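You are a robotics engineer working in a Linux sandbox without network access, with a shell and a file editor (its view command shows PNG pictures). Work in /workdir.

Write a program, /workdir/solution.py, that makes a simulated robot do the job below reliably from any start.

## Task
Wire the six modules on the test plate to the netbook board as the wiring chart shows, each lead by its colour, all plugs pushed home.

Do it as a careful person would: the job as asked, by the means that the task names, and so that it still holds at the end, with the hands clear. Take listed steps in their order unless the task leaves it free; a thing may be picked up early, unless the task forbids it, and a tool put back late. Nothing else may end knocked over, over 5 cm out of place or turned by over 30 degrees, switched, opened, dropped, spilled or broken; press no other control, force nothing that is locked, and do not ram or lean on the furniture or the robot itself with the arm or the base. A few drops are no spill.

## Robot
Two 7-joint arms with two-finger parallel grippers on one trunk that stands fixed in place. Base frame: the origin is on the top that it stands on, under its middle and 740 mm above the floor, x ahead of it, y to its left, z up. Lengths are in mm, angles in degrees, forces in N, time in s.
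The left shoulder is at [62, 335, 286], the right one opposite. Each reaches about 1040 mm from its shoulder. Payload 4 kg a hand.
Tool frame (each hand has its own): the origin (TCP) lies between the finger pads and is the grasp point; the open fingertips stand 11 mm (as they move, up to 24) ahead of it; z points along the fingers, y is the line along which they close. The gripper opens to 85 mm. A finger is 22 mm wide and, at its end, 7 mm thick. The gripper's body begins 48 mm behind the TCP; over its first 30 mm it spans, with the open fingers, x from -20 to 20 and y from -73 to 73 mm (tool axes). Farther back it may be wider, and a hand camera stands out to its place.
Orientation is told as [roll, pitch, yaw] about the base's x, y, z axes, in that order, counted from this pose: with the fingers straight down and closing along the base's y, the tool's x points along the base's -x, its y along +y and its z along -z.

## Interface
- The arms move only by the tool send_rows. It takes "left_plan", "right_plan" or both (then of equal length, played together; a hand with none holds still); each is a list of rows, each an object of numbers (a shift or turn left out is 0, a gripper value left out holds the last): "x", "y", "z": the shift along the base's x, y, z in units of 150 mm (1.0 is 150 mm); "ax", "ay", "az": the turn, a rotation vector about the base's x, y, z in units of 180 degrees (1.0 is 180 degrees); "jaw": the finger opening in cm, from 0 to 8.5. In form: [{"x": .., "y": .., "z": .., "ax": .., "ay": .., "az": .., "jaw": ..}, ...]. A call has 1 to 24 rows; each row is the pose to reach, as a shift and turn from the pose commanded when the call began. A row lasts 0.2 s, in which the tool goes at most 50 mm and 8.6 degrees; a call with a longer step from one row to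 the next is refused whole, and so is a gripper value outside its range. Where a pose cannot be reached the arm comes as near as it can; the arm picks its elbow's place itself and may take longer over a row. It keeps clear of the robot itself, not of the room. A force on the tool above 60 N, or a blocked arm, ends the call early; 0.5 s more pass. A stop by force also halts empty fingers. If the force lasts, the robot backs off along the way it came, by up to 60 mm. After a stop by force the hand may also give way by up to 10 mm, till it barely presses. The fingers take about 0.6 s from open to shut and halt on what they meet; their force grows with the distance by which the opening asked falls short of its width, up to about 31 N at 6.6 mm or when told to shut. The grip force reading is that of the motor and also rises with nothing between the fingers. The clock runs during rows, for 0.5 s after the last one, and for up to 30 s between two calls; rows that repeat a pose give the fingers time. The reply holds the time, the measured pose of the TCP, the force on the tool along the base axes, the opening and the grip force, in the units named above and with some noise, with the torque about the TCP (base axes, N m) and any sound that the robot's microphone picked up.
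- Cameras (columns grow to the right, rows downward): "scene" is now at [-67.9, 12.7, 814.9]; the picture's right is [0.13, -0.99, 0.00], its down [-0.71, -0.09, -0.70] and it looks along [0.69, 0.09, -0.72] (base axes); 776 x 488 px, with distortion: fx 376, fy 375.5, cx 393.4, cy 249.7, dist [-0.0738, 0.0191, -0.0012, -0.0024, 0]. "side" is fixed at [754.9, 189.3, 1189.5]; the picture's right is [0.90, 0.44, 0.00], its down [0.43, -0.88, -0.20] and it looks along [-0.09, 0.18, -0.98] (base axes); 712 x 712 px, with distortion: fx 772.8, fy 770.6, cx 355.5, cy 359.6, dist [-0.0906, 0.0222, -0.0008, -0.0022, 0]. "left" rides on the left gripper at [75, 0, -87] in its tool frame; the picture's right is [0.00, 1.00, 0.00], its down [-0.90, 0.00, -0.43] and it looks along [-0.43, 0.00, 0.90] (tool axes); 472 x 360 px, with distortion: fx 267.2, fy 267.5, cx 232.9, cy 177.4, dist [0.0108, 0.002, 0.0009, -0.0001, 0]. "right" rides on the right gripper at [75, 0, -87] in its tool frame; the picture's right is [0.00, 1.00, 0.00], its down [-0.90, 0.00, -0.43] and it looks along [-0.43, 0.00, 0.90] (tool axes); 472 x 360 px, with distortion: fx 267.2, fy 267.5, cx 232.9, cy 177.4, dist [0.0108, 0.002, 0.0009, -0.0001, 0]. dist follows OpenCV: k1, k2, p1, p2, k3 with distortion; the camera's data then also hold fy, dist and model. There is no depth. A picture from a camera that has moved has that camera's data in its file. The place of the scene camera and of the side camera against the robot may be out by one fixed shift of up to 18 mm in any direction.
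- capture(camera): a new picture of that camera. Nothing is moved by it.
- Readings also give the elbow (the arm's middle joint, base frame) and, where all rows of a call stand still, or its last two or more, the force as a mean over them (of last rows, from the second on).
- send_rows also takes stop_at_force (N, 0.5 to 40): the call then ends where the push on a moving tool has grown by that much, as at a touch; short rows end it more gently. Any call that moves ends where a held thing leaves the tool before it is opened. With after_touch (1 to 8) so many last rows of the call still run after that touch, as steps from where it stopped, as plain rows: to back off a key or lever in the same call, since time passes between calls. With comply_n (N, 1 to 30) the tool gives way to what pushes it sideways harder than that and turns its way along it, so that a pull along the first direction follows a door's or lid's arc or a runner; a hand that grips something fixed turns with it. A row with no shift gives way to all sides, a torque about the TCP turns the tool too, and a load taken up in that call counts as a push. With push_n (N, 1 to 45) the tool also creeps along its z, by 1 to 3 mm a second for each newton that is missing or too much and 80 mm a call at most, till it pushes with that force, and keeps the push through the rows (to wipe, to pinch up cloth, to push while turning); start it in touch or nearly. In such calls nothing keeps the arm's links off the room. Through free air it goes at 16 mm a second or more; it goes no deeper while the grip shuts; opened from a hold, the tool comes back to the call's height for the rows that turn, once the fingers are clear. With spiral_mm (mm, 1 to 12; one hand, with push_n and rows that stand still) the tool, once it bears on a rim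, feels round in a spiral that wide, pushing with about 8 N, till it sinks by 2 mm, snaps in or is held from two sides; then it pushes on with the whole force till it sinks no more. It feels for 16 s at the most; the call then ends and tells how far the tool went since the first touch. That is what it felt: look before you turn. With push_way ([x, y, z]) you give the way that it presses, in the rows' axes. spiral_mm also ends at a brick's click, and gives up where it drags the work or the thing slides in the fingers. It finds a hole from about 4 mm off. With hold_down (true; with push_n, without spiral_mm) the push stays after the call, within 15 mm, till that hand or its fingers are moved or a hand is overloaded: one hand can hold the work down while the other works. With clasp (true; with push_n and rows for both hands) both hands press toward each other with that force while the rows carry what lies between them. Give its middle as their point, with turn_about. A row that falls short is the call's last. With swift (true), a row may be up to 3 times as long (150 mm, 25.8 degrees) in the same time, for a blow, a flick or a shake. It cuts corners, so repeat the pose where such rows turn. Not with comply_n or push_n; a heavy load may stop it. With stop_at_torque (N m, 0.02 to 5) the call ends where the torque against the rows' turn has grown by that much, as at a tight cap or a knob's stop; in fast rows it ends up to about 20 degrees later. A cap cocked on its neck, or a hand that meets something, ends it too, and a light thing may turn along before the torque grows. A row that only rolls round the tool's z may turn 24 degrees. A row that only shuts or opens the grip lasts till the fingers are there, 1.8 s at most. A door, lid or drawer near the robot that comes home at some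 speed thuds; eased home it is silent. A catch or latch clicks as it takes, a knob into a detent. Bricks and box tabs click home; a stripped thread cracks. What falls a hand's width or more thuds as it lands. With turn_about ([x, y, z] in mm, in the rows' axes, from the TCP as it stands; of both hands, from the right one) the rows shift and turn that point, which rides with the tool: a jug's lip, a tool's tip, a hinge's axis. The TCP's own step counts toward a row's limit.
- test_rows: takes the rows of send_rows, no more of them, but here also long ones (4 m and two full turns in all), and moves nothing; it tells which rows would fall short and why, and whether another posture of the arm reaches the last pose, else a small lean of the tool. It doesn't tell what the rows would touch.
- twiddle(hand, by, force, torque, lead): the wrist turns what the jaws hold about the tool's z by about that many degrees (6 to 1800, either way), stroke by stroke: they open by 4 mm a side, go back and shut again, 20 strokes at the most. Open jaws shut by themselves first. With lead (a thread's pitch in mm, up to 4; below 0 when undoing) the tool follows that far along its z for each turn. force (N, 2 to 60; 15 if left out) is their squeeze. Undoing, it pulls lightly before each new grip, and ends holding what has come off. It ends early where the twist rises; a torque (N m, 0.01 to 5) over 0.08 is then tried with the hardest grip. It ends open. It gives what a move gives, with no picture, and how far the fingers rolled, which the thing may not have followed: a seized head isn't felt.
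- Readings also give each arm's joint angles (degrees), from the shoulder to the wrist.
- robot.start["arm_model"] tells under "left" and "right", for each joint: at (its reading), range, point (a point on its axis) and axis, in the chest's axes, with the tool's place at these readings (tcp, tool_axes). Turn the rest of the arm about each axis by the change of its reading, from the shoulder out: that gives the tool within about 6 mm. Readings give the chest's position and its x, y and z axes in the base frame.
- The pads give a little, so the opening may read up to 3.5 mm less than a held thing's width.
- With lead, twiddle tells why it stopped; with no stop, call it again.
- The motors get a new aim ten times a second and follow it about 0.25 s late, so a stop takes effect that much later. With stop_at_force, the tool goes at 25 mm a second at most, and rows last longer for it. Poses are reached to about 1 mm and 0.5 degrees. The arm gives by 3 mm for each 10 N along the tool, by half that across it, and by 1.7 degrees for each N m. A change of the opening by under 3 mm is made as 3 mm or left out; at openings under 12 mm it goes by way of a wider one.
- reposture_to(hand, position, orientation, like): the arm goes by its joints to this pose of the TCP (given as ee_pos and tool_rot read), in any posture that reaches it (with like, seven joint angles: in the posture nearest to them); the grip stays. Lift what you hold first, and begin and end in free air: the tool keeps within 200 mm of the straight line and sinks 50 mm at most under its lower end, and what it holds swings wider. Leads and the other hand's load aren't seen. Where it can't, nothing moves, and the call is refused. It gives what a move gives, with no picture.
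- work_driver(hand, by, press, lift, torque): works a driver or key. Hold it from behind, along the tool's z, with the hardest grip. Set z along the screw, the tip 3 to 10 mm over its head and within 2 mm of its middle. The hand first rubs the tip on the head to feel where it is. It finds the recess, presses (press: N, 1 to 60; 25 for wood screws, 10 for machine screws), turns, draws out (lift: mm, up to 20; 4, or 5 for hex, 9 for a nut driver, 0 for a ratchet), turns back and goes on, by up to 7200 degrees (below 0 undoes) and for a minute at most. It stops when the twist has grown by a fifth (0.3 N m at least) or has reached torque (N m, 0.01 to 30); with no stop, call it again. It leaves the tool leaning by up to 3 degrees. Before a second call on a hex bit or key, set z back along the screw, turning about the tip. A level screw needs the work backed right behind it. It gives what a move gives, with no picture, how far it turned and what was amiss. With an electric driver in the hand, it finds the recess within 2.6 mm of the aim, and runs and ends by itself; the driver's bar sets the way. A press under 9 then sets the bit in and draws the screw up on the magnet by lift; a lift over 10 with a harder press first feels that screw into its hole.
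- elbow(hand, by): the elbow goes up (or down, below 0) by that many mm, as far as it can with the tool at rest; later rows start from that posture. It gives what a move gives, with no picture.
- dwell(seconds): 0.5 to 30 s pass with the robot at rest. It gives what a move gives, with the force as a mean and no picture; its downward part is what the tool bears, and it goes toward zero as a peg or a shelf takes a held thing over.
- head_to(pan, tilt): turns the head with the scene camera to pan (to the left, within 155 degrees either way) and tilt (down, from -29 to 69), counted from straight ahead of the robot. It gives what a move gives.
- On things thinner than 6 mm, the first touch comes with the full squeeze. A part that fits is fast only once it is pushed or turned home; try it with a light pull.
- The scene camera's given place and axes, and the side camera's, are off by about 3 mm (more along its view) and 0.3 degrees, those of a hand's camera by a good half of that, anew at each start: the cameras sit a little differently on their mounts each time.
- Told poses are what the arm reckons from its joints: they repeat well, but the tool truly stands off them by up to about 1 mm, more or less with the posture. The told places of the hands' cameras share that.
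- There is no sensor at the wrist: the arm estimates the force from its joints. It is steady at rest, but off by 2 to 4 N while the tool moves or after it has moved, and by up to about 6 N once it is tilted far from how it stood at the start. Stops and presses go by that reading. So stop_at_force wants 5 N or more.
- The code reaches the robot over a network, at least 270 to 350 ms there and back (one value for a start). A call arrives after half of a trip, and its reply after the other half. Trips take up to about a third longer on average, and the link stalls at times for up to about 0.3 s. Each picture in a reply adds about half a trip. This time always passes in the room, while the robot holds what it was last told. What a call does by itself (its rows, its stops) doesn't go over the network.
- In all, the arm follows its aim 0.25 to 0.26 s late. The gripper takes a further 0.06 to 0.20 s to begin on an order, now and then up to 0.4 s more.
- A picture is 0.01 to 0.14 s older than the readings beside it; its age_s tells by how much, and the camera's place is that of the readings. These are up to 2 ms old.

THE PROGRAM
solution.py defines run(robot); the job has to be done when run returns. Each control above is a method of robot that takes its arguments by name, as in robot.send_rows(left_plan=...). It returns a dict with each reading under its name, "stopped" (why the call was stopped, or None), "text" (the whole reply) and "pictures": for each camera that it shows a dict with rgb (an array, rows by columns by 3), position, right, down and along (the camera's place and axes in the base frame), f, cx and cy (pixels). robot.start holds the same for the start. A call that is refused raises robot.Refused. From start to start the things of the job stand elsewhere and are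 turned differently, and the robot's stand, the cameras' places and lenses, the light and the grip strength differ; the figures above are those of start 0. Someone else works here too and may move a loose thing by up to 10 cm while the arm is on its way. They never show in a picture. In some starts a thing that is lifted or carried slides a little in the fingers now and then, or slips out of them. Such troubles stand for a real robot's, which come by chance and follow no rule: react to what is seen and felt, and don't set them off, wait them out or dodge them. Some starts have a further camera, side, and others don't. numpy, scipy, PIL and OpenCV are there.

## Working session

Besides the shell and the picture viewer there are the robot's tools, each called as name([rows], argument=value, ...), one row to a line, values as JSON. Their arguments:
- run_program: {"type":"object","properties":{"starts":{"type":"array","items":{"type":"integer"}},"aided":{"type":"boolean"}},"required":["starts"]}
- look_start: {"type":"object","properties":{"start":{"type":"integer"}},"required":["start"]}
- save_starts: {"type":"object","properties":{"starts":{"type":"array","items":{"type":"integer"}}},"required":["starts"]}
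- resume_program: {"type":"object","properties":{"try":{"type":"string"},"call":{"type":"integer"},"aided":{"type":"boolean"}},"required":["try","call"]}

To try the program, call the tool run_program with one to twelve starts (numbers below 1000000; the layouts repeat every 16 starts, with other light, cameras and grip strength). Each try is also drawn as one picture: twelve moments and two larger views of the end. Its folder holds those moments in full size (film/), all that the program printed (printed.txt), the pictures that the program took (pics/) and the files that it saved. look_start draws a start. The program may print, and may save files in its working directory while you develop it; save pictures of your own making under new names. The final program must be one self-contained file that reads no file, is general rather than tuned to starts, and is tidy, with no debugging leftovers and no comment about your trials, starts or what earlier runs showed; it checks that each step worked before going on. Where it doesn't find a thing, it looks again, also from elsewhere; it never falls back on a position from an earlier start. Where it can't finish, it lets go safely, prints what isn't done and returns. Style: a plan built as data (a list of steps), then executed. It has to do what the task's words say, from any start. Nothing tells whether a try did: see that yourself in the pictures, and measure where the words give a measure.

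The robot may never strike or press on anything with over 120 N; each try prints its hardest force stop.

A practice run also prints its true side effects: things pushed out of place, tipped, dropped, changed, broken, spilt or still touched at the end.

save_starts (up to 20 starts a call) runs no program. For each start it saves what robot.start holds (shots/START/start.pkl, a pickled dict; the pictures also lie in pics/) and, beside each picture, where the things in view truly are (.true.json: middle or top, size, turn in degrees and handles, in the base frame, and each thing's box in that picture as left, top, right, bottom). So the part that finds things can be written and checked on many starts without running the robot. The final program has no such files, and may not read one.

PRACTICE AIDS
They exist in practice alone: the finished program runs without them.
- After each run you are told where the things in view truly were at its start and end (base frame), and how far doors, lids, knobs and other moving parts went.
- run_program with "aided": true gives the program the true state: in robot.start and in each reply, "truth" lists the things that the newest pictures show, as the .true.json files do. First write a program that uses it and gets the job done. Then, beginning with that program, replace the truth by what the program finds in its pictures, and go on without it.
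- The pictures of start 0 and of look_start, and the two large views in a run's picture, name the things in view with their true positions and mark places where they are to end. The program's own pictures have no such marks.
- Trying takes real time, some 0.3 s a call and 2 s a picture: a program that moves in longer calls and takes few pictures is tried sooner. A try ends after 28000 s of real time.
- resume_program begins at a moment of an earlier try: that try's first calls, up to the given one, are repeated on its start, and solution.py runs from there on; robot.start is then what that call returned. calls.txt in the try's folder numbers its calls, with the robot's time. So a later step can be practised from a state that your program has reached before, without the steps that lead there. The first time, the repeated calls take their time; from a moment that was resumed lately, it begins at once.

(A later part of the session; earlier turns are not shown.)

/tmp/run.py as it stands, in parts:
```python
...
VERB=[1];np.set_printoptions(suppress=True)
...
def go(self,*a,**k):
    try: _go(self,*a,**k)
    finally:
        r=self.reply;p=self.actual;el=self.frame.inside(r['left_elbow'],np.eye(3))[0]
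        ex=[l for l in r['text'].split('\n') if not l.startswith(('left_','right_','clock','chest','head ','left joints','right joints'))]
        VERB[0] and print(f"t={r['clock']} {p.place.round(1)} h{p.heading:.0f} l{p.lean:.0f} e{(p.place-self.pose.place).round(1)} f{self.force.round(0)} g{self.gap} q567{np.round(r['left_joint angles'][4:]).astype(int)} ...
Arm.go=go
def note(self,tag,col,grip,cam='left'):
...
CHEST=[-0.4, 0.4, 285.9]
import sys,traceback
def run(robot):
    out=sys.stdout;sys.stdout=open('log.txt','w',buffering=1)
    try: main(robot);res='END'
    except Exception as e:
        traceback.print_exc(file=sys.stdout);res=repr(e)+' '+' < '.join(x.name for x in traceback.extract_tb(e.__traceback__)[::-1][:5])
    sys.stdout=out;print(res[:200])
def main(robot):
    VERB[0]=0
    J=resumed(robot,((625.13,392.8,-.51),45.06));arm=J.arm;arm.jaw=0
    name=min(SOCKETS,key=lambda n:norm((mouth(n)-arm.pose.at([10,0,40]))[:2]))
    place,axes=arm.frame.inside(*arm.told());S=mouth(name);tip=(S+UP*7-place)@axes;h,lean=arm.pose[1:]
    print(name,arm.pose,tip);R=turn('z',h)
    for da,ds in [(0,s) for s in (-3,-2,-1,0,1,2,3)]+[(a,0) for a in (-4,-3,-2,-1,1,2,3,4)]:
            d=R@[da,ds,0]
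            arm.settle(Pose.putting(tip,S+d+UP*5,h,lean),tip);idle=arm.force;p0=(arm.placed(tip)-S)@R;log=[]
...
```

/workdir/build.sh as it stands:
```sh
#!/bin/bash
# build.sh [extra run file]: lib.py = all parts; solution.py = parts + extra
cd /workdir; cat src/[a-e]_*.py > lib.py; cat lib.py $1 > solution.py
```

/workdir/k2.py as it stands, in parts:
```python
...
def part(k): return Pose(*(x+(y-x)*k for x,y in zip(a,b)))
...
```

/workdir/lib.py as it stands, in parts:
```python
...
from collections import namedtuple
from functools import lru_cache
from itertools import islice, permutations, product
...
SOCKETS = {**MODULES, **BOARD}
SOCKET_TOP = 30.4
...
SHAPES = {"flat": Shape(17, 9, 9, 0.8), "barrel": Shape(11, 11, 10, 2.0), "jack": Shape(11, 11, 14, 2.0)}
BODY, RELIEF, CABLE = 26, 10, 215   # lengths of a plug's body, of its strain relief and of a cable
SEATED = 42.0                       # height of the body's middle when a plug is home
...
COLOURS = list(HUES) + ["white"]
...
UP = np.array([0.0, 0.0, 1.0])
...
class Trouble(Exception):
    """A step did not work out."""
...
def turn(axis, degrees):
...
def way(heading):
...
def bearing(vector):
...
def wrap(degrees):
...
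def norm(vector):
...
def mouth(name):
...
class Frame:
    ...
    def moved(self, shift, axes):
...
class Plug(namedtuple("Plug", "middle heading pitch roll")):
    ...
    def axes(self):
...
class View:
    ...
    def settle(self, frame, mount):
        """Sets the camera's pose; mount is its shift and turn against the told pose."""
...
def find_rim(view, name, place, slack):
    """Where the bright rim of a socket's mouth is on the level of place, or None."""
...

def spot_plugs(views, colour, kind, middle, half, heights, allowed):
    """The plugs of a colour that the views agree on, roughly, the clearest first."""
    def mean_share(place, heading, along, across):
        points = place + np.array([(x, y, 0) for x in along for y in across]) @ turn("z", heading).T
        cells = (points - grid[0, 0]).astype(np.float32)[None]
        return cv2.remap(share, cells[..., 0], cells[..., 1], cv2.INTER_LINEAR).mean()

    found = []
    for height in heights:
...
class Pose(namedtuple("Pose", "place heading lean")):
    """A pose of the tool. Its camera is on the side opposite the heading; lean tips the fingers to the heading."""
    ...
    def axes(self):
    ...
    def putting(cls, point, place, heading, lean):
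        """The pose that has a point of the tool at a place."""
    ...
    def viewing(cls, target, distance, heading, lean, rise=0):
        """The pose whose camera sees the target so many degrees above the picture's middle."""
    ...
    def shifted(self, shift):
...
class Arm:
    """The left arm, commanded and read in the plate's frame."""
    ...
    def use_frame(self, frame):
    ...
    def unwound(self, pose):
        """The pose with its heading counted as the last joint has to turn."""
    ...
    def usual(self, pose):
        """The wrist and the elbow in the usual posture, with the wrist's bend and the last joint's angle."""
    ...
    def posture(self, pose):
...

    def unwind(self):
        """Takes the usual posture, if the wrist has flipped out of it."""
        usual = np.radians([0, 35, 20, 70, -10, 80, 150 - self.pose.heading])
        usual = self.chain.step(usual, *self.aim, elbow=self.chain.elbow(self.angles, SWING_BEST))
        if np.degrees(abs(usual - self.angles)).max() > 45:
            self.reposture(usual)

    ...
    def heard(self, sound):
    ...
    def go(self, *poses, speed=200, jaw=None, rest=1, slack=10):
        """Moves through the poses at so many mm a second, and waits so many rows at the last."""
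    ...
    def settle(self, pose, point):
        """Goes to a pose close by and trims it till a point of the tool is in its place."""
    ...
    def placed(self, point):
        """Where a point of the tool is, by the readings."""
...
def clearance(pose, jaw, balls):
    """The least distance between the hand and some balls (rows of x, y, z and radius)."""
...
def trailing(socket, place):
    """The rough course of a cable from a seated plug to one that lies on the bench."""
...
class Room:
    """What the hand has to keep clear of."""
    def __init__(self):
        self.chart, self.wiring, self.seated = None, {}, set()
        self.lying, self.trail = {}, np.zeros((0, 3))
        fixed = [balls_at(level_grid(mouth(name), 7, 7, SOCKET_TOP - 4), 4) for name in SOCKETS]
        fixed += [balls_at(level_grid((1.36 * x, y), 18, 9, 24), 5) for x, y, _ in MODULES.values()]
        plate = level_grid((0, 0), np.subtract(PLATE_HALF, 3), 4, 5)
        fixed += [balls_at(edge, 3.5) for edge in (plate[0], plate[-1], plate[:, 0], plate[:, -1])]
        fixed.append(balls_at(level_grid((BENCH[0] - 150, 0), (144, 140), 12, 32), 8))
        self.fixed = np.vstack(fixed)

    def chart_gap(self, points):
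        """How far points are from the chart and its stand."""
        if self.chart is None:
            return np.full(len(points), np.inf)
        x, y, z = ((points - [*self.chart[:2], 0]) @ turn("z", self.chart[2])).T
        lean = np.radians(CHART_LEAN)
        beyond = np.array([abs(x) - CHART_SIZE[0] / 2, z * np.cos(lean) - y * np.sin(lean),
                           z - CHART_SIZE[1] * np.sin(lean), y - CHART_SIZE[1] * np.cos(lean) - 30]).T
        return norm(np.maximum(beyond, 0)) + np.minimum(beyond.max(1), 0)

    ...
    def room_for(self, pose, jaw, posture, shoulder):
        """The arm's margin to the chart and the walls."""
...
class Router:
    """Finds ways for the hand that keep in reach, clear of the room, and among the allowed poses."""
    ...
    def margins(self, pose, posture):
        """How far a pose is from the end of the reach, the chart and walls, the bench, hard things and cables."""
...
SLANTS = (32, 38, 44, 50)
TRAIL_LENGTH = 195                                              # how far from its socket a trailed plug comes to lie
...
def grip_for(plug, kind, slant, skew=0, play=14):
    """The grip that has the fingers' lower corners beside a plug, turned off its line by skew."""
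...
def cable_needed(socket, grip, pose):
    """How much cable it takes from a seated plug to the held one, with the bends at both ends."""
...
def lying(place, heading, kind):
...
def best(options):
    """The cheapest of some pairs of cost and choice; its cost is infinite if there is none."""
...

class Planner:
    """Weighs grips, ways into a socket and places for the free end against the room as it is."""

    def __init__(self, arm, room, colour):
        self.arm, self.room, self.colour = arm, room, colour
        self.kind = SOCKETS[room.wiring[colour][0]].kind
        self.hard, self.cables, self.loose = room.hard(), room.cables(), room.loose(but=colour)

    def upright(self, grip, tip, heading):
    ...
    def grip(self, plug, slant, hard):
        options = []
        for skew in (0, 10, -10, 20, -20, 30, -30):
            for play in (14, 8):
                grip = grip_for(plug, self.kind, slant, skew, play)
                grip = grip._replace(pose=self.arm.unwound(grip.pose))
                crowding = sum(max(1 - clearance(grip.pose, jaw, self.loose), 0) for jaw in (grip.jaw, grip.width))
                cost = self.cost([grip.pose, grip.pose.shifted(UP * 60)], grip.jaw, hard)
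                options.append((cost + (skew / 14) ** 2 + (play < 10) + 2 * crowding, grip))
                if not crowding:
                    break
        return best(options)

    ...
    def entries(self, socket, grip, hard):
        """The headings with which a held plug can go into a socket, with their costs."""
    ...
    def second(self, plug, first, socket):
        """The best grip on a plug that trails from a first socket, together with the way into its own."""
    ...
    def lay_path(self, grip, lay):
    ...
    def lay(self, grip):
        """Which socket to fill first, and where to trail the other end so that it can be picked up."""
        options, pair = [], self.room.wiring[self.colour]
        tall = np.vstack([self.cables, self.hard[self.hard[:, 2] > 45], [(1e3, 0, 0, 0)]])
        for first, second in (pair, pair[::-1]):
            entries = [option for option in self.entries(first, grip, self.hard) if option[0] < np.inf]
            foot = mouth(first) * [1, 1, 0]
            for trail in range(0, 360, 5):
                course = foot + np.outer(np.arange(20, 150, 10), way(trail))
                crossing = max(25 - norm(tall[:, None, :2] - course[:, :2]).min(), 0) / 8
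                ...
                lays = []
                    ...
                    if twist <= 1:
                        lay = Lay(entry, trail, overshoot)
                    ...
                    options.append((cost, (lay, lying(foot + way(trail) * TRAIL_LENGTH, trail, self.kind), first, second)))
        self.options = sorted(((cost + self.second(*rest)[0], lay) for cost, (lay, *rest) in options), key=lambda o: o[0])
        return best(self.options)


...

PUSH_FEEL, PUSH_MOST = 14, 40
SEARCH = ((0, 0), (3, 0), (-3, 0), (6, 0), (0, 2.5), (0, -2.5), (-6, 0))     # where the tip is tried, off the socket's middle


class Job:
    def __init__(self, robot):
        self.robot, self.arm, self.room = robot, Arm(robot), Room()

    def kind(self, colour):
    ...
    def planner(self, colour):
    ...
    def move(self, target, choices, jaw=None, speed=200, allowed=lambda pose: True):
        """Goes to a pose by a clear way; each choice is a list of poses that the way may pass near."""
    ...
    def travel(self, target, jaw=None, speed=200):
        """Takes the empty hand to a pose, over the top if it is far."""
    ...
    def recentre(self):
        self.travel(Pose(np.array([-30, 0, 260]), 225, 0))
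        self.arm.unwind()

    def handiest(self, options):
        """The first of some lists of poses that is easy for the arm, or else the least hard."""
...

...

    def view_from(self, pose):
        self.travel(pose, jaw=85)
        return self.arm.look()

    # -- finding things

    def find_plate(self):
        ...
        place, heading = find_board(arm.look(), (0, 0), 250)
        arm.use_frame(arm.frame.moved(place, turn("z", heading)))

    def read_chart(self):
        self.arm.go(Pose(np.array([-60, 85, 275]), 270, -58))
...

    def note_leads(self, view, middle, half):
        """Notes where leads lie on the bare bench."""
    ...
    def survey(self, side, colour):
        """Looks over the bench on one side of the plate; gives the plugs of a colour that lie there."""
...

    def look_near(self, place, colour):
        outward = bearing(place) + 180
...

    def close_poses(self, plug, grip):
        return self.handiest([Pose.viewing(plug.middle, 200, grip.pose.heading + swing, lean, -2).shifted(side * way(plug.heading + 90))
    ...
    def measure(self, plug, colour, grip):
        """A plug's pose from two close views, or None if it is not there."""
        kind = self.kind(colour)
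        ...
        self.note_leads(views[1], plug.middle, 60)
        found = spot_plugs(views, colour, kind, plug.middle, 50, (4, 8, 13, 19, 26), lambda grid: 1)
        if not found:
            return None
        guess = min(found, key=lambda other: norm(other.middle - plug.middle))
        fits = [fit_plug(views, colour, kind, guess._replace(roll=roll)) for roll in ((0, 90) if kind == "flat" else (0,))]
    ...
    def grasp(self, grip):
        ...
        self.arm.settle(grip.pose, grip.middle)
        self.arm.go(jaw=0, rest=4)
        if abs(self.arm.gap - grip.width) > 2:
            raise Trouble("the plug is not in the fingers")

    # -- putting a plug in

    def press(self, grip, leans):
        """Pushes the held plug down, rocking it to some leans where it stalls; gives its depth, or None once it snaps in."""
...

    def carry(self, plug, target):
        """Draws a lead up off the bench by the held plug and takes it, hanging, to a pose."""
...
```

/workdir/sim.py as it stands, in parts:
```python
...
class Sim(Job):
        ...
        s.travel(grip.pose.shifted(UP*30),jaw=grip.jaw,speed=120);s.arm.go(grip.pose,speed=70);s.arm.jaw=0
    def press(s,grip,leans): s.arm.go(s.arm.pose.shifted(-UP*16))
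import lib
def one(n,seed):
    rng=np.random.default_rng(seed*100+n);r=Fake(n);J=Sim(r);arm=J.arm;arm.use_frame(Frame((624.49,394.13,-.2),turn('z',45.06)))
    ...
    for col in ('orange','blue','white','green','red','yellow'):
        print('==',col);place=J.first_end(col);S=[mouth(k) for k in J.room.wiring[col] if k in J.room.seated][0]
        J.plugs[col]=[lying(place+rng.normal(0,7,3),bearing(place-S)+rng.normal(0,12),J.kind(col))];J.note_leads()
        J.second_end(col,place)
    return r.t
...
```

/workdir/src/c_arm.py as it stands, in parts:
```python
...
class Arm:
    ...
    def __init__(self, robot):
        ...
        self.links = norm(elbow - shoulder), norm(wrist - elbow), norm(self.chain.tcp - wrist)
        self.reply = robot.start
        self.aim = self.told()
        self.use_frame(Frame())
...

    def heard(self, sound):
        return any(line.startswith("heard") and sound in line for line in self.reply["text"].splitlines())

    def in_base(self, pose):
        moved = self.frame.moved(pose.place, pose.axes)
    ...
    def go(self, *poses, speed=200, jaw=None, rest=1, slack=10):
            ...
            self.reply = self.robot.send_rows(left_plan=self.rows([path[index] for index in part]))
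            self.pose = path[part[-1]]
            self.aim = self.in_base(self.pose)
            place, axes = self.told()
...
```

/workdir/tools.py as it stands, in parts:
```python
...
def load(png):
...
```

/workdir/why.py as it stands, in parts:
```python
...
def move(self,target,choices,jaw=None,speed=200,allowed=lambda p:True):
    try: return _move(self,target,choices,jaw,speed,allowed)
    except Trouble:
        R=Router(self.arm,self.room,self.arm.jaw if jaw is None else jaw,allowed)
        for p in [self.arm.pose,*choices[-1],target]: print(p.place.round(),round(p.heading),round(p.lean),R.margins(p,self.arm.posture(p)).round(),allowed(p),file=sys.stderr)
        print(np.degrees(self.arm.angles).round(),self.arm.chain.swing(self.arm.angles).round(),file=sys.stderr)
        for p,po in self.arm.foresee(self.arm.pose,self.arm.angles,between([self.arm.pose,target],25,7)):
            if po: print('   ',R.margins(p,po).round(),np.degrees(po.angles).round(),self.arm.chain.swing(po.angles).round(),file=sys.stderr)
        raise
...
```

```bash
cd /workdir && cp src/e_job.py /tmp/e_job_old.py && python3 - <<'E'
s=open('src/e_job.py').read()
s=s.replace('''PUSH_FEEL, PUSH_MOST = 14, 40
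SEARCH = ((0, 0), (3, 0), (-3, 0), (6, 0), (0, 2.5), (0, -2.5), (-6, 0))     # where the tip is tried, off the socket's middle


class Job:
    def __init__(self, robot):
        self.robot, self.arm, self.room = robot, Arm(robot), Room()
''','''PUSH_TOUCH, PUSH_SLIDE, PUSH_FEEL, PUSH_MOST = 3, 6, 14, 38    # N: at a touch, sliding, trying a hole, and in one
GIVE = 0.55                                                     # mm that the arm gives for each N
SEARCH_LINES, SEARCH_WIDTH = (0, 2, -2, 4, -4, 6, -6, 8), 4.5   # where the tip feels for the hole, off the socket's middle
HOME = Pose(np.array([-30, 0, 260]), 225, 0)


class Job:
    def __init__(self, robot):
        self.robot, self.arm, self.room = robot, Arm(robot), Room()
        self.attempt, self.trail_ends = 0, {}

    def seated_ends(self, colour):
        return [name for name in self.room.wiring[colour] if name in self.room.seated]
''')
s=s.replace('''        self.travel(Pose(np.array([-30, 0, 260]), 225, 0))
        self.arm.unwind()
''','''        self.travel(HOME)
        self.arm.unwind()

    def let_go(self):
        """Sets down what the hand holds, and takes the hand up into the open."""
        arm = self.arm
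        if arm.jaw == 0:
            router, pose = Router(arm, self.room, 30), arm.pose
            while arm.gap > 1.5 and (router.margins(pose.shifted(-UP * 10), arm.posture(pose))[:4] > [0, 5, 12, 12]).all():
                pose = pose.shifted(-UP * 10)
            arm.go(pose, speed=80)
            arm.go(jaw=arm.gap + 14, rest=4)
        if arm.pose.place[2] < 150:
            arm.go(arm.pose.shifted(UP * 30 - 40 * arm.pose.axes[:, 2]), speed=70)
        self.travel(HOME)
        arm.unwind(always=True)
''')
s=s.replace('''    def view_from(self, pose):
        self.travel(pose, jaw=85)
''','''    def view_from(self, pose):
        """A picture from a pose; when a step is tried again, from a little elsewhere."""
        if self.attempt:
            pose, = self.handiest([pose.shifted(reach * way(100 * self.attempt) + UP * reach / 3)] for reach in (24, -24, 0))
        self.travel(pose, jaw=85)
''')
a=s.index('    def look_near');b=s.index('    def close_poses')
s=s[:a]+'''    def look_near(self, place, colour, allowed):
        outward = bearing(place) + 180
        pose, = self.handiest([Pose.viewing(place, 290, outward + swing, lean, 10)]
                              for swing in (0, 40, -40, 80, -80) for lean in (-20, 0, -40))
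        view = self.view_from(pose)
        self.note_leads(view, place, 130)
        return spot_plugs([view], colour, self.kind(colour), place, 130, [place[2]], allowed)

    def search(self, colour):
        """The loose plugs of a colour, look by look: first where its lead was last seen, then all over."""
        side = 1 if self.room.lying.get(colour, np.zeros((0, 4)))[:, 0].sum() >= 0 else -1
        yield self.survey(side, colour)
        yield self.survey(-side, colour)
        for place in product((-90, 90), (-90, 90), [10]):
            yield self.look_near(np.array(place), colour, anywhere)

'''+s[b:]
s=s.replace('''        """A plug's pose from two close views, or None if it is not there."""''','''        """A plug's pose from two close views."""''')
s=s.replace('''(4, 8, 13, 19, 26), lambda grid: 1)
        if not found:
            return None
''','''(4, 8, 13, 19, 26), anywhere)
        if not found:
            raise Trouble("the plug is not where it was seen")
''')
a=s.index('    def press(');b=s.index('    def carry(')
s=s[:a]+'''    def push(self, grip, idle, rim=np.inf):
        """Pushes the held plug down, yielding to side forces, till it snaps in or stalls.

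        Gives how deep the tip got, and whether it is in the hole."""
        arm, touched, log = self.arm, np.inf, []
        while True:
            depth, force = SOCKET_TOP - arm.placed(grip.tip)[2], arm.force - idle
            log.append(f"{depth:.1f}/{force[2]:.0f}")
            if force[2] > PUSH_TOUCH:
                touched = min(touched, depth)
            entered = arm.heard("snap") or depth > min(touched + 1, rim + 2.5)
            if arm.heard("snap") or depth > 24 or force[2] > (PUSH_MOST if entered else PUSH_FEEL):
                print("   push", *log[3 * (len(log) > 6):], force.round(), arm.placed(grip.tip)[:2].round(1), entered, arm.heard("snap"))
                return depth, entered
            aside = GIVE * force * [1, 1, 0] * (touched < np.inf)
            arm.go(arm.pose.shifted(aside - UP * 2.5), speed=30, slack=40)

    def find_hole(self, grip, hover):
        """Pushes the held plug into the socket under it; where the tip meets the rim, slides it to and fro."""
        arm, rim = self.arm, np.inf
        idle = arm.force
        for index, along in enumerate(SEARCH_LINES):
            depth, entered = self.push(grip, idle, rim)
            if entered:
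                return
            rim = min(rim, depth)
            height = arm.pose.place[2] + GIVE * ((arm.force - idle)[2] - PUSH_SLIDE)
            line = hover.shifted(along * way(hover.heading) + UP * (height - hover.place[2]))
            side = SEARCH_WIDTH * way(hover.heading + 90) * (-1) ** index
            arm.go(line, speed=30, slack=40)
            arm.go(line.shifted(side), line.shifted(-side), line, speed=6, slack=40)
        raise Trouble("the plug does not find the hole")

    def insert(self, grip, colour, entry):
        """Pushes the held plug home; if it sticks half way, takes it afresh and pushes again."""
        def upright(height):
            return arm.unwound(Pose.putting(grip.tip, mouth(entry.socket) + UP * height, entry.heading, grip.slant))

        arm = self.arm
        arm.settle(upright(11), grip.tip)
        self.note("hover", colour, grip)
        self.find_hole(grip, upright(11))
        for regrip in range(3):
            home = arm.heard("snap")
            arm.go(arm.actual, speed=40, slack=40)
            arm.go(jaw=grip.width + 10, rest=3)
            if home or regrip == 2:
                break
            arm.settle(upright(-4), grip.tip)
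            self.close_on(grip)
            self.push(grip, arm.force, -np.inf)
        if home:
            self.room.seated.add(entry.socket)
        arm.go(arm.pose.shifted(-70 * arm.pose.axes[:, 2]), speed=70)
        if not home:
            raise Trouble("the plug does not go home")

    def unplug(self, colour):
        """Pulls out the end of a lead that is in; gives the grip that it is held with."""
        arm, plan, (socket,) = self.arm, self.planner(colour), self.seated_ends(colour)
        grips = [grip_for(lying(np.zeros(3), 0, plan.kind), plan.kind, slant, play=10) for slant in SLANTS]
        grip, entry = chosen((cost + (grip.slant - SLANTS[0]) / 10, (grip, entry))
                             for grip in grips for cost, entry in plan.entries(socket, grip, plan.hard))
        pose = plan.upright(grip, mouth(socket) + UP * (SEATED - SOCKET_TOP - BODY / 2 - SHAPES[plan.kind].tip), entry.heading)
        self.room.trail = np.zeros((0, 3))
        self.travel(pose.shifted(-70 * pose.axes[:, 2]), jaw=grip.jaw, speed=120)
        arm.settle(pose, grip.middle)
        self.close_on(grip)
        arm.go(pose.shifted(UP * 45), speed=20, slack=40)
        self.room.seated.remove(socket)
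        return grip

    # -- the two ends of a lead

'''+s[b:]
s=s.replace('''        self.arm.go(jaw=0, rest=4)
        if abs(self.arm.gap - grip.width) > 2:
            raise Trouble("the plug is not in the fingers")
''','''        self.close_on(grip)

    def close_on(self, grip):
        self.arm.go(jaw=0, rest=4)
        if abs(self.arm.gap - grip.width) > 2:
            raise Trouble("the plug is not in the fingers")
''')
a=s.index('    def carry(')
s=s[:a]+'''    def carry(self, toward, target):
        """Draws a lead up by the held plug, toward where it lies, and takes it, hanging, to a pose."""
        def clear_below(pose):
            away = min(norm((pose.place - end)[:2]) for end in (start, target.place))
            return pose.place[2] > min(away * 1.4, height - 45) - 30

        start, height = self.arm.pose.place, 330 if self.room.seated else 290
        lifted = Pose(np.append((start + toward)[:2], height), self.arm.pose.heading, -20)
        over = target._replace(place=np.append(target.place[:2] * 0.85, height - 20))
        middle = Pose((lifted.place + over.place) / 2, (lifted.heading + over.heading) / 2, 0)
        self.move(target, [[lifted, over], [lifted, middle, over]], speed=150, allowed=clear_below)

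    def seat_first(self, colour, grip, toward):
        """Takes the held plug to a socket of its lead, so that the other end trails on the bench, and pushes it home."""
        arm, plan = self.arm, self.planner(colour)
        lay = plan.lay(grip)
        print("   ", lay)
        path = plan.lay_path(grip, lay)
        self.carry(toward, path[0])
        arm.go(path[0], speed=80, rest=5)
        arm.go(*path[1:], speed=80)
        self.insert(grip, colour, lay.entry)
        self.trail_ends[colour] = lying(mouth(lay.entry.socket) + way(lay.trail) * TRAIL_LENGTH, lay.trail, plan.kind).middle
        self.room.trail = trailing(lay.entry.socket, self.trail_ends[colour])

    def first_end(self, colour):
        if self.seated_ends(colour):
            return
        self.recentre()
        for plugs in self.search(colour):
            plan = self.planner(colour)
            cost, choice = best((cost, (plug, grip)) for plug in plugs for cost, grip in [plan.first(plug)])
            if cost < np.inf:
                break
        else:
            raise Trouble("no plug of the lead is seen where it can be gripped")
        with self.room.trying(choice[0].middle):
            plug = self.measure(choice[0], colour, choice[1])
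            grip = chosen([self.planner(colour).first(plug)])
            print("   grip skew", round(wrap(grip.pose.heading - plug.heading - 180)), "slant", grip.slant)
            self.grasp(grip)
            self.note("picked", colour, grip)
            self.arm.go(self.arm.pose.shifted(UP * 50 - way(plug.heading) * 15), speed=100)
            self.seat_first(colour, grip, -110 * way(plug.heading))

    def trailing_end(self, colour, first, socket):
        """The plug that trails from a first socket, with a grip for it; None if it is not to be had."""
        foot = mouth(first) * [1, 1, 0]
        place = self.trail_ends.get(colour, foot + 150 * way(bearing(foot)))
        for place in (place, (place + foot) / 2):
            plugs = [plug for plug in self.look_near(place, colour, self.room.free) if norm(plug.middle - foot) < CABLE + 45]
            plan = self.planner(colour)
            cost, choice = best((cost, (plug, way_in[0])) for plug in plugs
                                for cost, way_in in [plan.second(plug, first, socket)] if cost < np.inf)
            if choice:
                return choice
        return None

    def second_end(self, colour):
        self.first_end(colour)
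        if len(self.seated_ends(colour)) == 2:
            return
        first, socket = sorted(self.room.wiring[colour], key=lambda name: name not in self.room.seated)
        choice = self.trailing_end(colour, first, socket)
        if choice is None:
            print("   lay anew")
            self.seat_first(colour, self.unplug(colour), np.zeros(3))
            raise Trouble("the free end had to be laid out anew")
        self.room.trail = trailing(first, choice[0].middle)
        with self.room.trying(choice[0].middle):
            plug = self.measure(choice[0], colour, choice[1])
            grip, entry = chosen([self.planner(colour).second(plug, first, socket)])
            print("   laid r", norm((plug.middle - mouth(first))[:2]).round(), "skew", round(wrap(grip.pose.heading - plug.heading - 180)), "slant", grip.slant, entry)
            self.grasp(grip)
            self.note("picked", colour, grip)
            self.room.trail = np.zeros((0, 3))
            self.bring_over(grip, first, entry)
            self.insert(grip, colour, entry)

    def bring_over(self, grip, first, entry):
        """Takes the held plug from the bench to its socket, and keeps the cable from the first socket slack."""
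        def tip_at(share):
            return foot + share * across + UP * (20 + np.sqrt(max(120 ** 2 - norm(share * across) ** 2, 35 ** 2)))

        def upright(tip):
            return arm.unwound(Pose.putting(grip.tip, tip, entry.heading, grip.slant))

        arm = self.arm
        foot, across = mouth(first) * [1, 1, 0], mouth(entry.socket) - mouth(first)
        out = way(bearing(arm.pose.place - foot))
        arm.go(arm.pose.shifted(UP * 50 - out * 25), speed=80)
        over = upright(tip_at(1))
        vias = [Pose.putting(grip.middle, foot + 80 * out + UP * 140, arm.pose.heading, -20),
                Pose.putting(grip.middle, foot + 0.25 * across + UP * 150, over.heading, -5), upright(tip_at(0.6))]
        most = max(175, *(cable_needed(first, grip, pose) + 4 for pose in (arm.pose, over)))
        self.move(over, [vias], speed=130, allowed=lambda pose: cable_needed(first, grip, pose) < most)
        arm.go(upright(mouth(entry.socket) + UP * 18), speed=80)

    # -- checking

    def inspect(self):
        """Looks the plate over; a socket whose mouth shows has no plug in it."""
        view = self.view_from(Pose.viewing(UP * SOCKET_TOP, 260, 270, 0, 12))
        empty = {name for name in self.room.seated if find_rim(view, name, mouth(name), 1.5) is not None}
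        if empty:
            print("   EMPTY", empty)
        self.room.seated -= empty
'''
s=s.replace('''    def note_leads(''','''    def survey_bench(self):
        for side in (1, -1):
            self.survey(side, COLOURS[0])

    def note_leads(''')
open('src/e_job.py','w').write(s)

s=open('src/d_job.py').read()
s=s.replace('''class Planner:''','''def chosen(options):
    cost, choice = best(options)
    if cost == np.inf:
        raise Trouble("the hand has no room")
    return choice


class Planner:''')
s=s.replace('''        self.options = sorted(((cost + self.second(*rest)[0], lay) for cost, (lay, *rest) in options), key=lambda o: o[0])
        return best(self.options)
''','''        return chosen((cost + self.second(*rest)[0], lay) for cost, (lay, *rest) in options)
''')
s=s.replace('''                options.append((cost + (skew / 14) ** 2 + (play < 10) + 2 * crowding, grip))''','''                options.append((cost + (skew / 14) ** 2 + (play < 10) + 2 * crowding + self.room.ill_luck(plug.middle), grip))''')
open('src/d_job.py','w').write(s)

s=open('src/c_arm.py').read()
s=s.replace('''        self.lying, self.trail = {}, np.zeros((0, 3))
''','''        self.lying, self.trail, self.failures = {}, np.zeros((0, 3)), []
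''')
s=s.replace('''    def chart_gap(self, points):''','''    @contextmanager
    def trying(self, place):
        """Remembers a plug's place unless what is tried with it works out."""
        self.failures.append(place)
        self.pending = len(self.failures) - 1
        yield
        self.failures.pop()

    def ill_luck(self, place):
        """What it costs to try a plug at a place where that has failed before."""
        return (0, 4, np.inf)[min(sum(norm((place - other)[:2]) < 25 for other in self.failures), 2)]

    def chart_gap(self, points):''')
s=s.replace('''        self.failures.append(place)
        self.pending = len(self.failures) - 1
        yield
        self.failures.pop()
''','''        try:
            yield
        except Trouble:
            self.failures.append(place)
            raise
''').replace('''Remembers a plug's place unless what is tried with it works out.''','''Remembers a plug's place if what is tried with it fails.''')
s=s.replace('''    def unwind(self):''','''    def unwind(self, always=False):''').replace('''        if np.degrees(abs(usual - self.angles)).max() > 45:''','''        if always or np.degrees(abs(usual - self.angles)).max() > 45:''')
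open('src/c_arm.py','w').write(s)

s=open('src/a_base.py').read()
s=s.replace('from functools import','from contextlib import contextmanager\nfrom functools import')
open('src/a_base.py','w').write(s)
s=open('src/b_see.py').read()
s=s.replace('''def spot_plugs(''','''def anywhere(points):
    return np.ones(points.shape[:-1], bool)


def spot_plugs(''')
open('src/b_see.py','w').write(s)
E
cat > src/f_run.py <<'E'


# ---------------------------------------------------------------- the plan

Step = namedtuple("Step", "words action arguments tries")
ROUNDS = 3

PREPARATION = [
    Step("find the plate", Job.find_plate, (), 4),
    Step("read the chart", Job.read_chart, (), 4),
    Step("measure the sockets", Job.calibrate, (), 4),
    Step("look the bench over", Job.survey_bench, (), 3),
]


def wiring_plan(wiring):
    """Flat plugs go first, as they leave the hand the least choice, and sockets are filled from the front to the back."""
    def rank(colour):
        module, board = (SOCKETS[name] for name in wiring[colour])
        return board.kind != "flat", board.y, module.y

    plan = []
    for colour in sorted(wiring, key=rank):
        plan.append(Step(f"plug one end of the {colour} lead in", Job.first_end, (colour,), 6))
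        plan.append(Step(f"plug the other end of the {colour} lead in", Job.second_end, (colour,), 6))
    return plan + [Step("look the plugs over", Job.inspect, (), 3)]


def execute(job, step):
    """Carries a step out, and lets go and tries again where it fails; gives whether it is done."""
    job.room.failures.clear()
    for job.attempt in range(step.tries):
        try:
            step.action(job, *step.arguments)
            return True
        except (Trouble, job.robot.Refused) as trouble:
            print(f"{step.words}: {trouble}")
            job.recover()
    return False


def run(robot):
    job = Job(robot)
    for step in PREPARATION:
        if not execute(job, step):
            print(f"Not done: could not {step.words}; nothing is wired.")
            return
    for _ in range(ROUNDS):
        for step in wiring_plan(job.room.wiring):
            execute(job, step)
        if job.room.seated == set(SOCKETS):
            break
    job.recover()
    for colour, pair in job.room.wiring.items():
        for socket in set(pair) - job.room.seated:
            print(f"Not done: the {colour} lead is not in {socket}.")
E
python3 - <<'E'
s=open('/workdir/src/e_job.py').read()
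s=s.replace('''    def handiest(''','''    def recover(self):
        """Lets go and gets the hand clear; where a way is blocked, tries again from a little higher."""
        for rise in (0, 40, 80) if self.plate_known else ():
            with suppress(Trouble, self.robot.Refused):
                self.arm.go(self.arm.pose.shifted(UP * rise), speed=60)
            with suppress(Trouble, self.robot.Refused):
                return self.let_go()

    def handiest(''')
s=s.replace("self.attempt, self.trail_ends = 0, {}","self.attempt, self.plate_known, self.trail_ends = 0, False, {}")
s=s.replace('''        arm.use_frame(arm.frame.moved(place, turn("z", heading)))
''','''        arm.use_frame(arm.frame.moved(place, turn("z", heading)))
        self.plate_known = True
''')
open('/workdir/src/e_job.py','w').write(s)
s=open('/workdir/src/a_base.py').read()
s=s.replace('import contextmanager','import contextmanager, suppress')
open('/workdir/src/a_base.py','w').write(s)
s=open('/workdir/dev.py').read()
s=s.replace("import sys,traceback\n","""import sys,traceback
real_run=run
_execute=execute
def execute(job,step):
    print('==',step.words.replace('plug ','').replace(' of the','').replace(' lead in',''),job.arm.reply['clock']);ok=_execute(job,step);JOB[0]=job
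    if step.action is Job.calibrate: J=job;print(J.room.chart);print('FRAME',J.arm.frame.origin.round(2),Rotation.from_matrix(J.arm.frame.axes).as_euler('xyz',degrees=True).round(2),J.arm.mount.round(2))
    return ok
JOB=[None];TROUBLES=[]
_recover=Job.recover
def recover(self):
    e=sys.exc_info()[1]
    if e: TROUBLES.append(f"{self.arm.reply['clock']:.0f}:{str(e)[:40]}");print('TROUBLE',self.arm.reply['clock'],' < '.join(x.name for x in traceback.extract_tb(e.__traceback__)[::-1][:6]),self.arm.pose.place.round(),round(self.arm.pose.heading),round(self.arm.pose.lean),'gap',self.arm.gap)
    _recover(self)
Job.recover=recover
""")
s=s.replace("try: main(robot);res='END'","try: main(robot);res='END '+(str(len(JOB[0].room.seated)) if JOB[0] else '')+' '+' | '.join(TROUBLES)")
s=s.replace("print(res[:200])","print(res[:300])")
s=s.replace("        VERB[0] and print(","        odd=[l for l in ex if l.strip() and 'snap' not in l]\n        (VERB[0] or odd) and print(")
open('/workdir/dev.py','w').write(s)
E
sed -i 's/a-e/a-f/' build.sh; cat > e4.py <<'E'
def main(robot):
    VERB[0]=0;real_run(robot)
E
cat dev.py e4.py > /tmp/run.py; ./build.sh /tmp/run.py; python3 -c "import solution"; python3 -m pyflakes lib.py 2>/dev/null | head; head -12 dev.py | cut -c1-220
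```

```text
# ---------------- dev hooks
import pickle
VERB=[1];np.set_printoptions(suppress=True)
_go=Arm.go
def go(self,*a,**k):
    try: _go(self,*a,**k)
    finally:
        r=self.reply;p=self.actual;el=self.frame.inside(r['left_elbow'],np.eye(3))[0]
        ex=[l for l in r['text'].split('\n') if not l.startswith(('left_','right_','clock','chest','head ','left joints','right joints'))]
        odd=[l for l in ex if l.strip() and 'snap' not in l]
```

```bash
cd /workdir && python3 - <<'E'
s=open('src/c_arm.py').read()
s=s.replace('''        self.reply = robot.start
''','''        self.reply, self.sounds = robot.start, ""
''')
s=s.replace('''    def heard(self, sound):
        return any(line.startswith("heard") and sound in line for line in self.reply["text"].splitlines())

''','')
s=s.replace('''            self.pose = path[part[-1]]
''','''            self.sounds += "".join(line for line in self.reply["text"].splitlines() if line.startswith("heard"))
            self.pose = path[part[-1]]
''')
open('src/c_arm.py','w').write(s)
s=open('src/e_job.py').read()
s=s.replace('''            entered = arm.heard("snap") or depth > min(touched + 1, rim + 2.5)
            if arm.heard("snap") or''','''            entered = "snap" in arm.sounds or depth > min(touched + 1, rim + 2.5)
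            if "snap" in arm.sounds or''').replace('entered, arm.heard("snap"))','entered, "snap" in arm.sounds)')
s=s.replace('''        arm = self.arm
        arm.settle(upright(11), grip.tip)
''','''        arm = self.arm
        arm.settle(upright(11), grip.tip)
        arm.sounds = ""
''')
s=s.replace('''            home = arm.heard("snap")
            arm.go(arm.actual, speed=40, slack=40)
''','''            arm.go(arm.actual, speed=40, slack=40)
            home = "snap" in arm.sounds
''')
open('src/e_job.py','w').write(s)
s=open('sim.py').read()
s=s.replace("    def press(s,grip,leans): s.arm.go(s.arm.pose.shifted(-UP*16))","""    def push(s,grip,idle,rim=0): s.arm.go(s.arm.pose.shifted(-UP*20));s.arm.sounds='snap';return 9,True
    def close_on(s,grip): s.arm.jaw=0""")
s=s.replace("print('==',col);place=J.first_end(col);S=","print('==',col);J.first_end(col)\n        if UNPLUG: J.room.failures=[J.trail_ends[col]];J.seat_first(col,J.unplug(col),np.zeros(3));J.room.failures=[]\n        place=J.trail_ends[col];S=").replace("J.second_end(col,place)","J.second_end(col)")
s=s.replace("import lib\n","import lib,os\nUNPLUG=os.environ.get('UNPLUG')\n")
open('sim.py','w').write(s)
E
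./build.sh /dev/null; export OMP_NUM_THREADS=1; (timeout 500 python3 sim.py 0 0 1 2 3 &  UNPLUG=1 timeout 500 python3 sim.py 1 4 5 6; wait)
```

```text
4 FAIL Trouble('no clear way') move:1051 < travel:1059 < unplug:1275 < one:32 chart [ 78. 264.  -9.] == green    Lay(entry=Entry(socket='E', heading=210), trail=210, overshoot=30)
0 ok 445s cpu 46 
1 ok 452s cpu 50 
5 ok 615s cpu 92 
6 FAIL Trouble('no clear way') move:1051 < bring_over:1379 < second_end:1360 < one:35 chart [  3. 296. -11.] == orange   laid r 208.0 skew 0 slant 38 Entry(socket='F', heading=270)
2 FAIL Trouble('no plug of the lead is seen where it can be gripped') first_end:1319 < one:31 < <module>:42 chart [-38. 219.   9.] == yellow== yellow
3 FAIL Trouble('no plug of the lead is seen where it can be gripped') first_end:1319 < one:31 < <module>:42 chart [  6. 203.   7.] == blue== blue
```

```bash
cd /workdir && cat why.py; cat > why.py <<'E'
from sim import *
import sim
_first=Planner.first
def first(s,plug):
    r=_first(s,plug)
    if r[0]==np.inf:
        print('PLUG',plug.middle.round(),round(plug.heading))
        for slant in (32,50,70,90):
          for skew in (0,30,-30):
            g=grip_for(plug,s.kind,slant,skew);p=s.arm.unwound(g.pose);o=[]
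            for q in (p,p.shifted(UP*60)):
                po=s.arm.posture(q);o+=[po.margin,clearance(q,g.jaw,s.hard),s.room.room_for(q,g.jaw,po,s.arm.shoulder)]
            print('  ',slant,skew,np.round(o),np.round(s.arm.usual(p)[2:]),norm(s.arm.usual(p)[0]-s.arm.shoulder).round(),file=sys.stderr)
    return r
Planner.first=first
try: one(int(sys.argv[2]),int(sys.argv[1]))
except Trouble as e: print(e)
E
export OMP_NUM_THREADS=1; python3 why.py 0 3 2>&1 | tail -30
```

```text
from sim import *
_move=Job.move
def move(self,target,choices,jaw=None,speed=200,allowed=lambda p:True):
    try: return _move(self,target,choices,jaw,speed,allowed)
    except Trouble:
        R=Router(self.arm,self.room,self.arm.jaw if jaw is None else jaw,allowed)
        for p in [self.arm.pose,*choices[-1],target]: print(p.place.round(),round(p.heading),round(p.lean),R.margins(p,self.arm.posture(p)).round(),allowed(p),file=sys.stderr)
        print(np.degrees(self.arm.angles).round(),self.arm.chain.swing(self.arm.angles).round(),file=sys.stderr)
        for p,po in self.arm.foresee(self.arm.pose,self.arm.angles,between([self.arm.pose,target],25,7)):
            if po: print('   ',R.margins(p,po).round(),np.degrees(po.angles).round(),self.arm.chain.swing(po.angles).round(),file=sys.stderr)
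        raise
Sim.move=move
for n in sys.argv[2:]:
    try:
        with contextlib.redirect_stdout(io.StringIO()): one(int(n),int(sys.argv[1]))
    except Trouble: pass
   32 -30 [90. 24. -3. 96. 50. 27.] [  60. -123.] 633.0
   50 0 [-12.  50.   6. -13.  50.  21.] [ 104. -111.] 735.0
   50 30 [-100.   50.   -7. -101.   50.    8.] [ 118. -133.] 823.0
   50 -30 [96. 50. -3. 96. 50. 27.] [  52. -103.] 627.0
   70 0 [23. 50.  3. 18. 50. 33.] [  78. -105.] 700.0
   70 30 [-28.  50.  -7. -33.  50.   8.] [ 106. -133.] 751.0
   70 -30 [82. 50. -7. 77. 50. 23.] [ 54. -76.] 641.0
   90 0 [47. 50. -1. 40. 50. 19.] [ 69. -88.] 676.0
   90 30 [ 46.  50. -14.  39.  50.  16.] [  69. -118.] 677.0
   90 -30 [ 48.  50. -11.  41.  50.  19.] [ 69. -58.] 675.0
chart [  6. 203.   7.]
== orange
      dev 2.0 at z 126.0
      dev 2.0 at z 126.0
   grip skew 0 slant 32
    Lay(entry=Entry(socket='DRIVE', heading=270), trail=235, overshoot=30)
      dev 4.0 at z 190.0
      dev 4.0 at z 190.0
      dev 3.0 at z 133.0
   laid r 181.0 skew 0 slant 44 Entry(socket='F', heading=270)
      dev 3.0 at z 170.0
      dev 3.0 at z 170.0
== blue
PLUG [198. -45.   4.] -94
PLUG [217. 217.   4.] 86
      dev 3.0 at z 199.0
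      dev 3.0 at z 199.0
PLUG [198. -45.   4.] -94
PLUG [217. 217.   4.] 86
no plug of the lead is seen where it can be gripped
```

```bash
cd /workdir && export OMP_NUM_THREADS=1; python3 why.py 0 3 2>&1 >/dev/null | head -12; python3 why.py 0 2 2>/tmp/err | grep "PLUG\|chart"; head -24 /tmp/err; python3 -c "
import json,glob
for f in sorted(glob.glob('shots/3/pics/*.true.json'))[:4]:
    d=json.load(open(f));print(f,[t['name'] for t in (d if isinstance(d,list) else d.get('things',d))][:30])"
```

```text
   32 0 [44. -3. 13. 50. 40. 32.] [ 77. 120.] 679.0
   32 30 [101.  -7.  45. 124.  30.  75.] [ 57. 138.] 549.0
   32 -30 [-98.   1. -61. -93.  40. -47.] [104. 108.] 821.0
   50 0 [40. -1. 40. 39. 42. 55.] [ 69. 105.] 683.0
   50 30 [136.  -4.  88. 135.  37.  98.] [ 43. 105.] 587.0
   50 -30 [-70.   3. -30. -71.  41. -13.] [100. 105.] 794.0
   70 0 [12. -1. 50.  7. 41. 59.] [73. 82.] 711.0
   70 30 [60. -4. 85. 55. 37. 92.] [53. 58.] 663.0
   70 -30 [-47.   2.   6. -52.  42.  18.] [96. 99.] 770.0
   90 0 [-35.  -3.  32. -41.  38.  42.] [94. 62.] 758.0
   90 30 [-34.  -4.  32. -40.  37.  42.] [94. 32.] 757.0
   90 -30 [-35.  -2.  32. -42.  40.  42.] [94. 92.] 759.0
chart [-38. 219.   9.]
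PLUG [250. 120.   4.] 95
PLUG [-317.  -31.    6.] -91
PLUG [298. 146.   6.] 100
PLUG [-206.  -37.    6.] -78
PLUG [-260.  222.    6.] 102
PLUG [-206.  -37.    6.] -78
PLUG [-206.  -37.    6.] -78
   32 0 [-163.   33.    2. -159.   50.    9.] [ 119. -120.] 887.0
   32 30 [-252.   50.  -35. -247.   50.  -35.] [ 135. -142.] 975.0
   32 -30 [-36.   8.  13. -31.  50.  21.] [  99. -105.] 760.0
   50 0 [-117.   41.    2. -117.   50.   12.] [ 112. -121.] 840.0
   50 30 [-188.   49.  -11. -189.   50.   -1.] [ 123. -146.] 912.0
   50 -30 [-16.  25.  10. -16.  50.  21.] [ 95. -99.] 739.0
   70 0 [-61.  49.  -2. -66.  50.  10.] [ 103. -119.] 785.0
   70 30 [-103.   48.   -9. -108.   50.    3.] [ 109. -146.] 827.0
   70 -30 [ -5.  40.  21. -10.  50.  22.] [ 84. -92.] 728.0
   90 0 [ -9.  49.   0. -16.  50.   0.] [  89. -112.] 733.0
   90 30 [-10.  46.  -2. -17.  50.   0.] [  89. -142.] 733.0
   90 -30 [ -9.  45.   3. -15.  50.   0.] [ 88. -82.] 732.0
   32 0 [ -65.    4.   11. -130.   50.   29.] [ 107. -159.] 197.0
   32 30 [ -86.   -8.  127. -111.   44.  152.] [101. 133.] 176.0
   32 -30 [-28.  39.  33. -60.  50.  63.] [  79. -170.] 323.0
   50 0 [-45.  15.  91. -40.  50. 129.] [ 67. 174.] 220.0
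   50 30 [-56.   7. 147. -54.  48. 148.] [ 58. 147.] 206.0
   50 -30 [-41.  37. 113.   7.  50. 128.] [ 60. 173.] 314.0
   70 0 [ 43.  26. 151.  55.  50. 139.] [ 30. 128.] 305.0
   70 30 [ 37.  14. 154.  50.  47. 136.] [18. 59.] 299.0
   70 -30 [ 84.  31. 142.  95.  50. 144.] [ 39. 140.] 346.0
   90 0 [149.  26. 155. 160.  50. 148.] [34. 55.] 411.0
   90 30 [149.  21. 155. 160.  46. 148.] [34. 25.] 411.0
   90 -30 [149.  23. 155. 161.  48. 148.] [34. 85.] 411.0
shots/3/pics/000_left.true.json ['white lead', 'white plug', 'white plug', 'green lead', 'green plug', 'green plug', 'blue lead', 'blue plug', 'blue plug', 'yellow lead', 'yellow plug', 'yellow plug', 'orange lead', 'orange plug', 'orange plug', 'red lead']
shots/3/pics/000_right.true.json ['white lead', 'white plug', 'white plug', 'green lead', 'green plug', 'green plug', 'blue lead', 'blue plug', 'blue plug', 'yellow lead', 'yellow plug', 'yellow plug', 'orange lead', 'orange plug', 'orange plug', 'red lead']
shots/3/pics/000_scene.true.json ['white lead', 'white plug', 'white plug', 'green lead', 'green plug', 'green plug', 'blue lead', 'blue plug', 'blue plug', 'yellow lead', 'yellow plug', 'yellow plug', 'orange lead', 'orange plug', 'orange plug', 'red lead']
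shots/3/pics/000_side.true.json ['white lead', 'white plug', 'white plug', 'green lead', 'green plug', 'green plug', 'blue lead', 'blue plug', 'blue plug', 'yellow lead', 'yellow plug', 'yellow plug', 'orange lead', 'orange plug', 'orange plug', 'red lead']
```

```bash
cd /workdir && cat > why2.py <<'E'
from sim import *
_move=Job.move
def move(self,target,choices,jaw=None,speed=200,allowed=lambda p:True):
    try: return _move(self,target,choices,jaw,speed,allowed)
    except Trouble:
        R=Router(self.arm,self.room,self.arm.jaw if jaw is None else jaw,allowed)
        for p in [self.arm.pose,*choices[-1],target]: print(p.place.round(),round(p.heading),round(p.lean),R.margins(p,self.arm.posture(p)).round(),allowed(p),file=sys.stderr)
        print(np.degrees(self.arm.angles).round(),self.arm.chain.swing(self.arm.angles).round(),file=sys.stderr)
        raise
Sim.move=move
for n in sys.argv[2:]:
    try:
        with contextlib.redirect_stdout(io.StringIO()): one(int(n),int(sys.argv[1]))
    except Trouble: pass
E
export OMP_NUM_THREADS=1; (UNPLUG=1 python3 why2.py 1 4 2>/tmp/a & UNPLUG=1 python3 why2.py 1 6 2>/tmp/b; wait); cat /tmp/a /tmp/b
```

```text
[ 15. -31. 124.] 210 32 [ 42. 139.  98.  35.  14.] True
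[ 15. -31. 190.] 210 32 [ 29. 136. 164.  50.  50.] True
[ 18. -37. 190.] 203 -10 [102. 151. 165.  50.  50.] True
[ 21. -44. 190.] 195 32 [-43. 136. 164.  50.  50.] True
[ 21. -44. 118.] 195 32 [ -1. 141.  92.  27.   7.] True
[-12.  63.  18.  45. -41.  95. -47.] 15.0
[ 184. -144.   75.] 117 -52 [133. 148.  51.  50.  50.] True
[139. -66. 166.] 117 -20 [ 73. 142. 140.  50.  50.] True
[ 83. -11. 176.] 270 -5 [ 37. 148. 151.  50.  50.] True
[ 59. -15. 166.] 270 38 [176. 129. 140.  50.  50.] True
[ 32. -38. 138.] 270 38 [198. 134. 113.  50.  50.] True
[ -42.   77.  -60.   73. -102.  -14.  166.] -58.0
```

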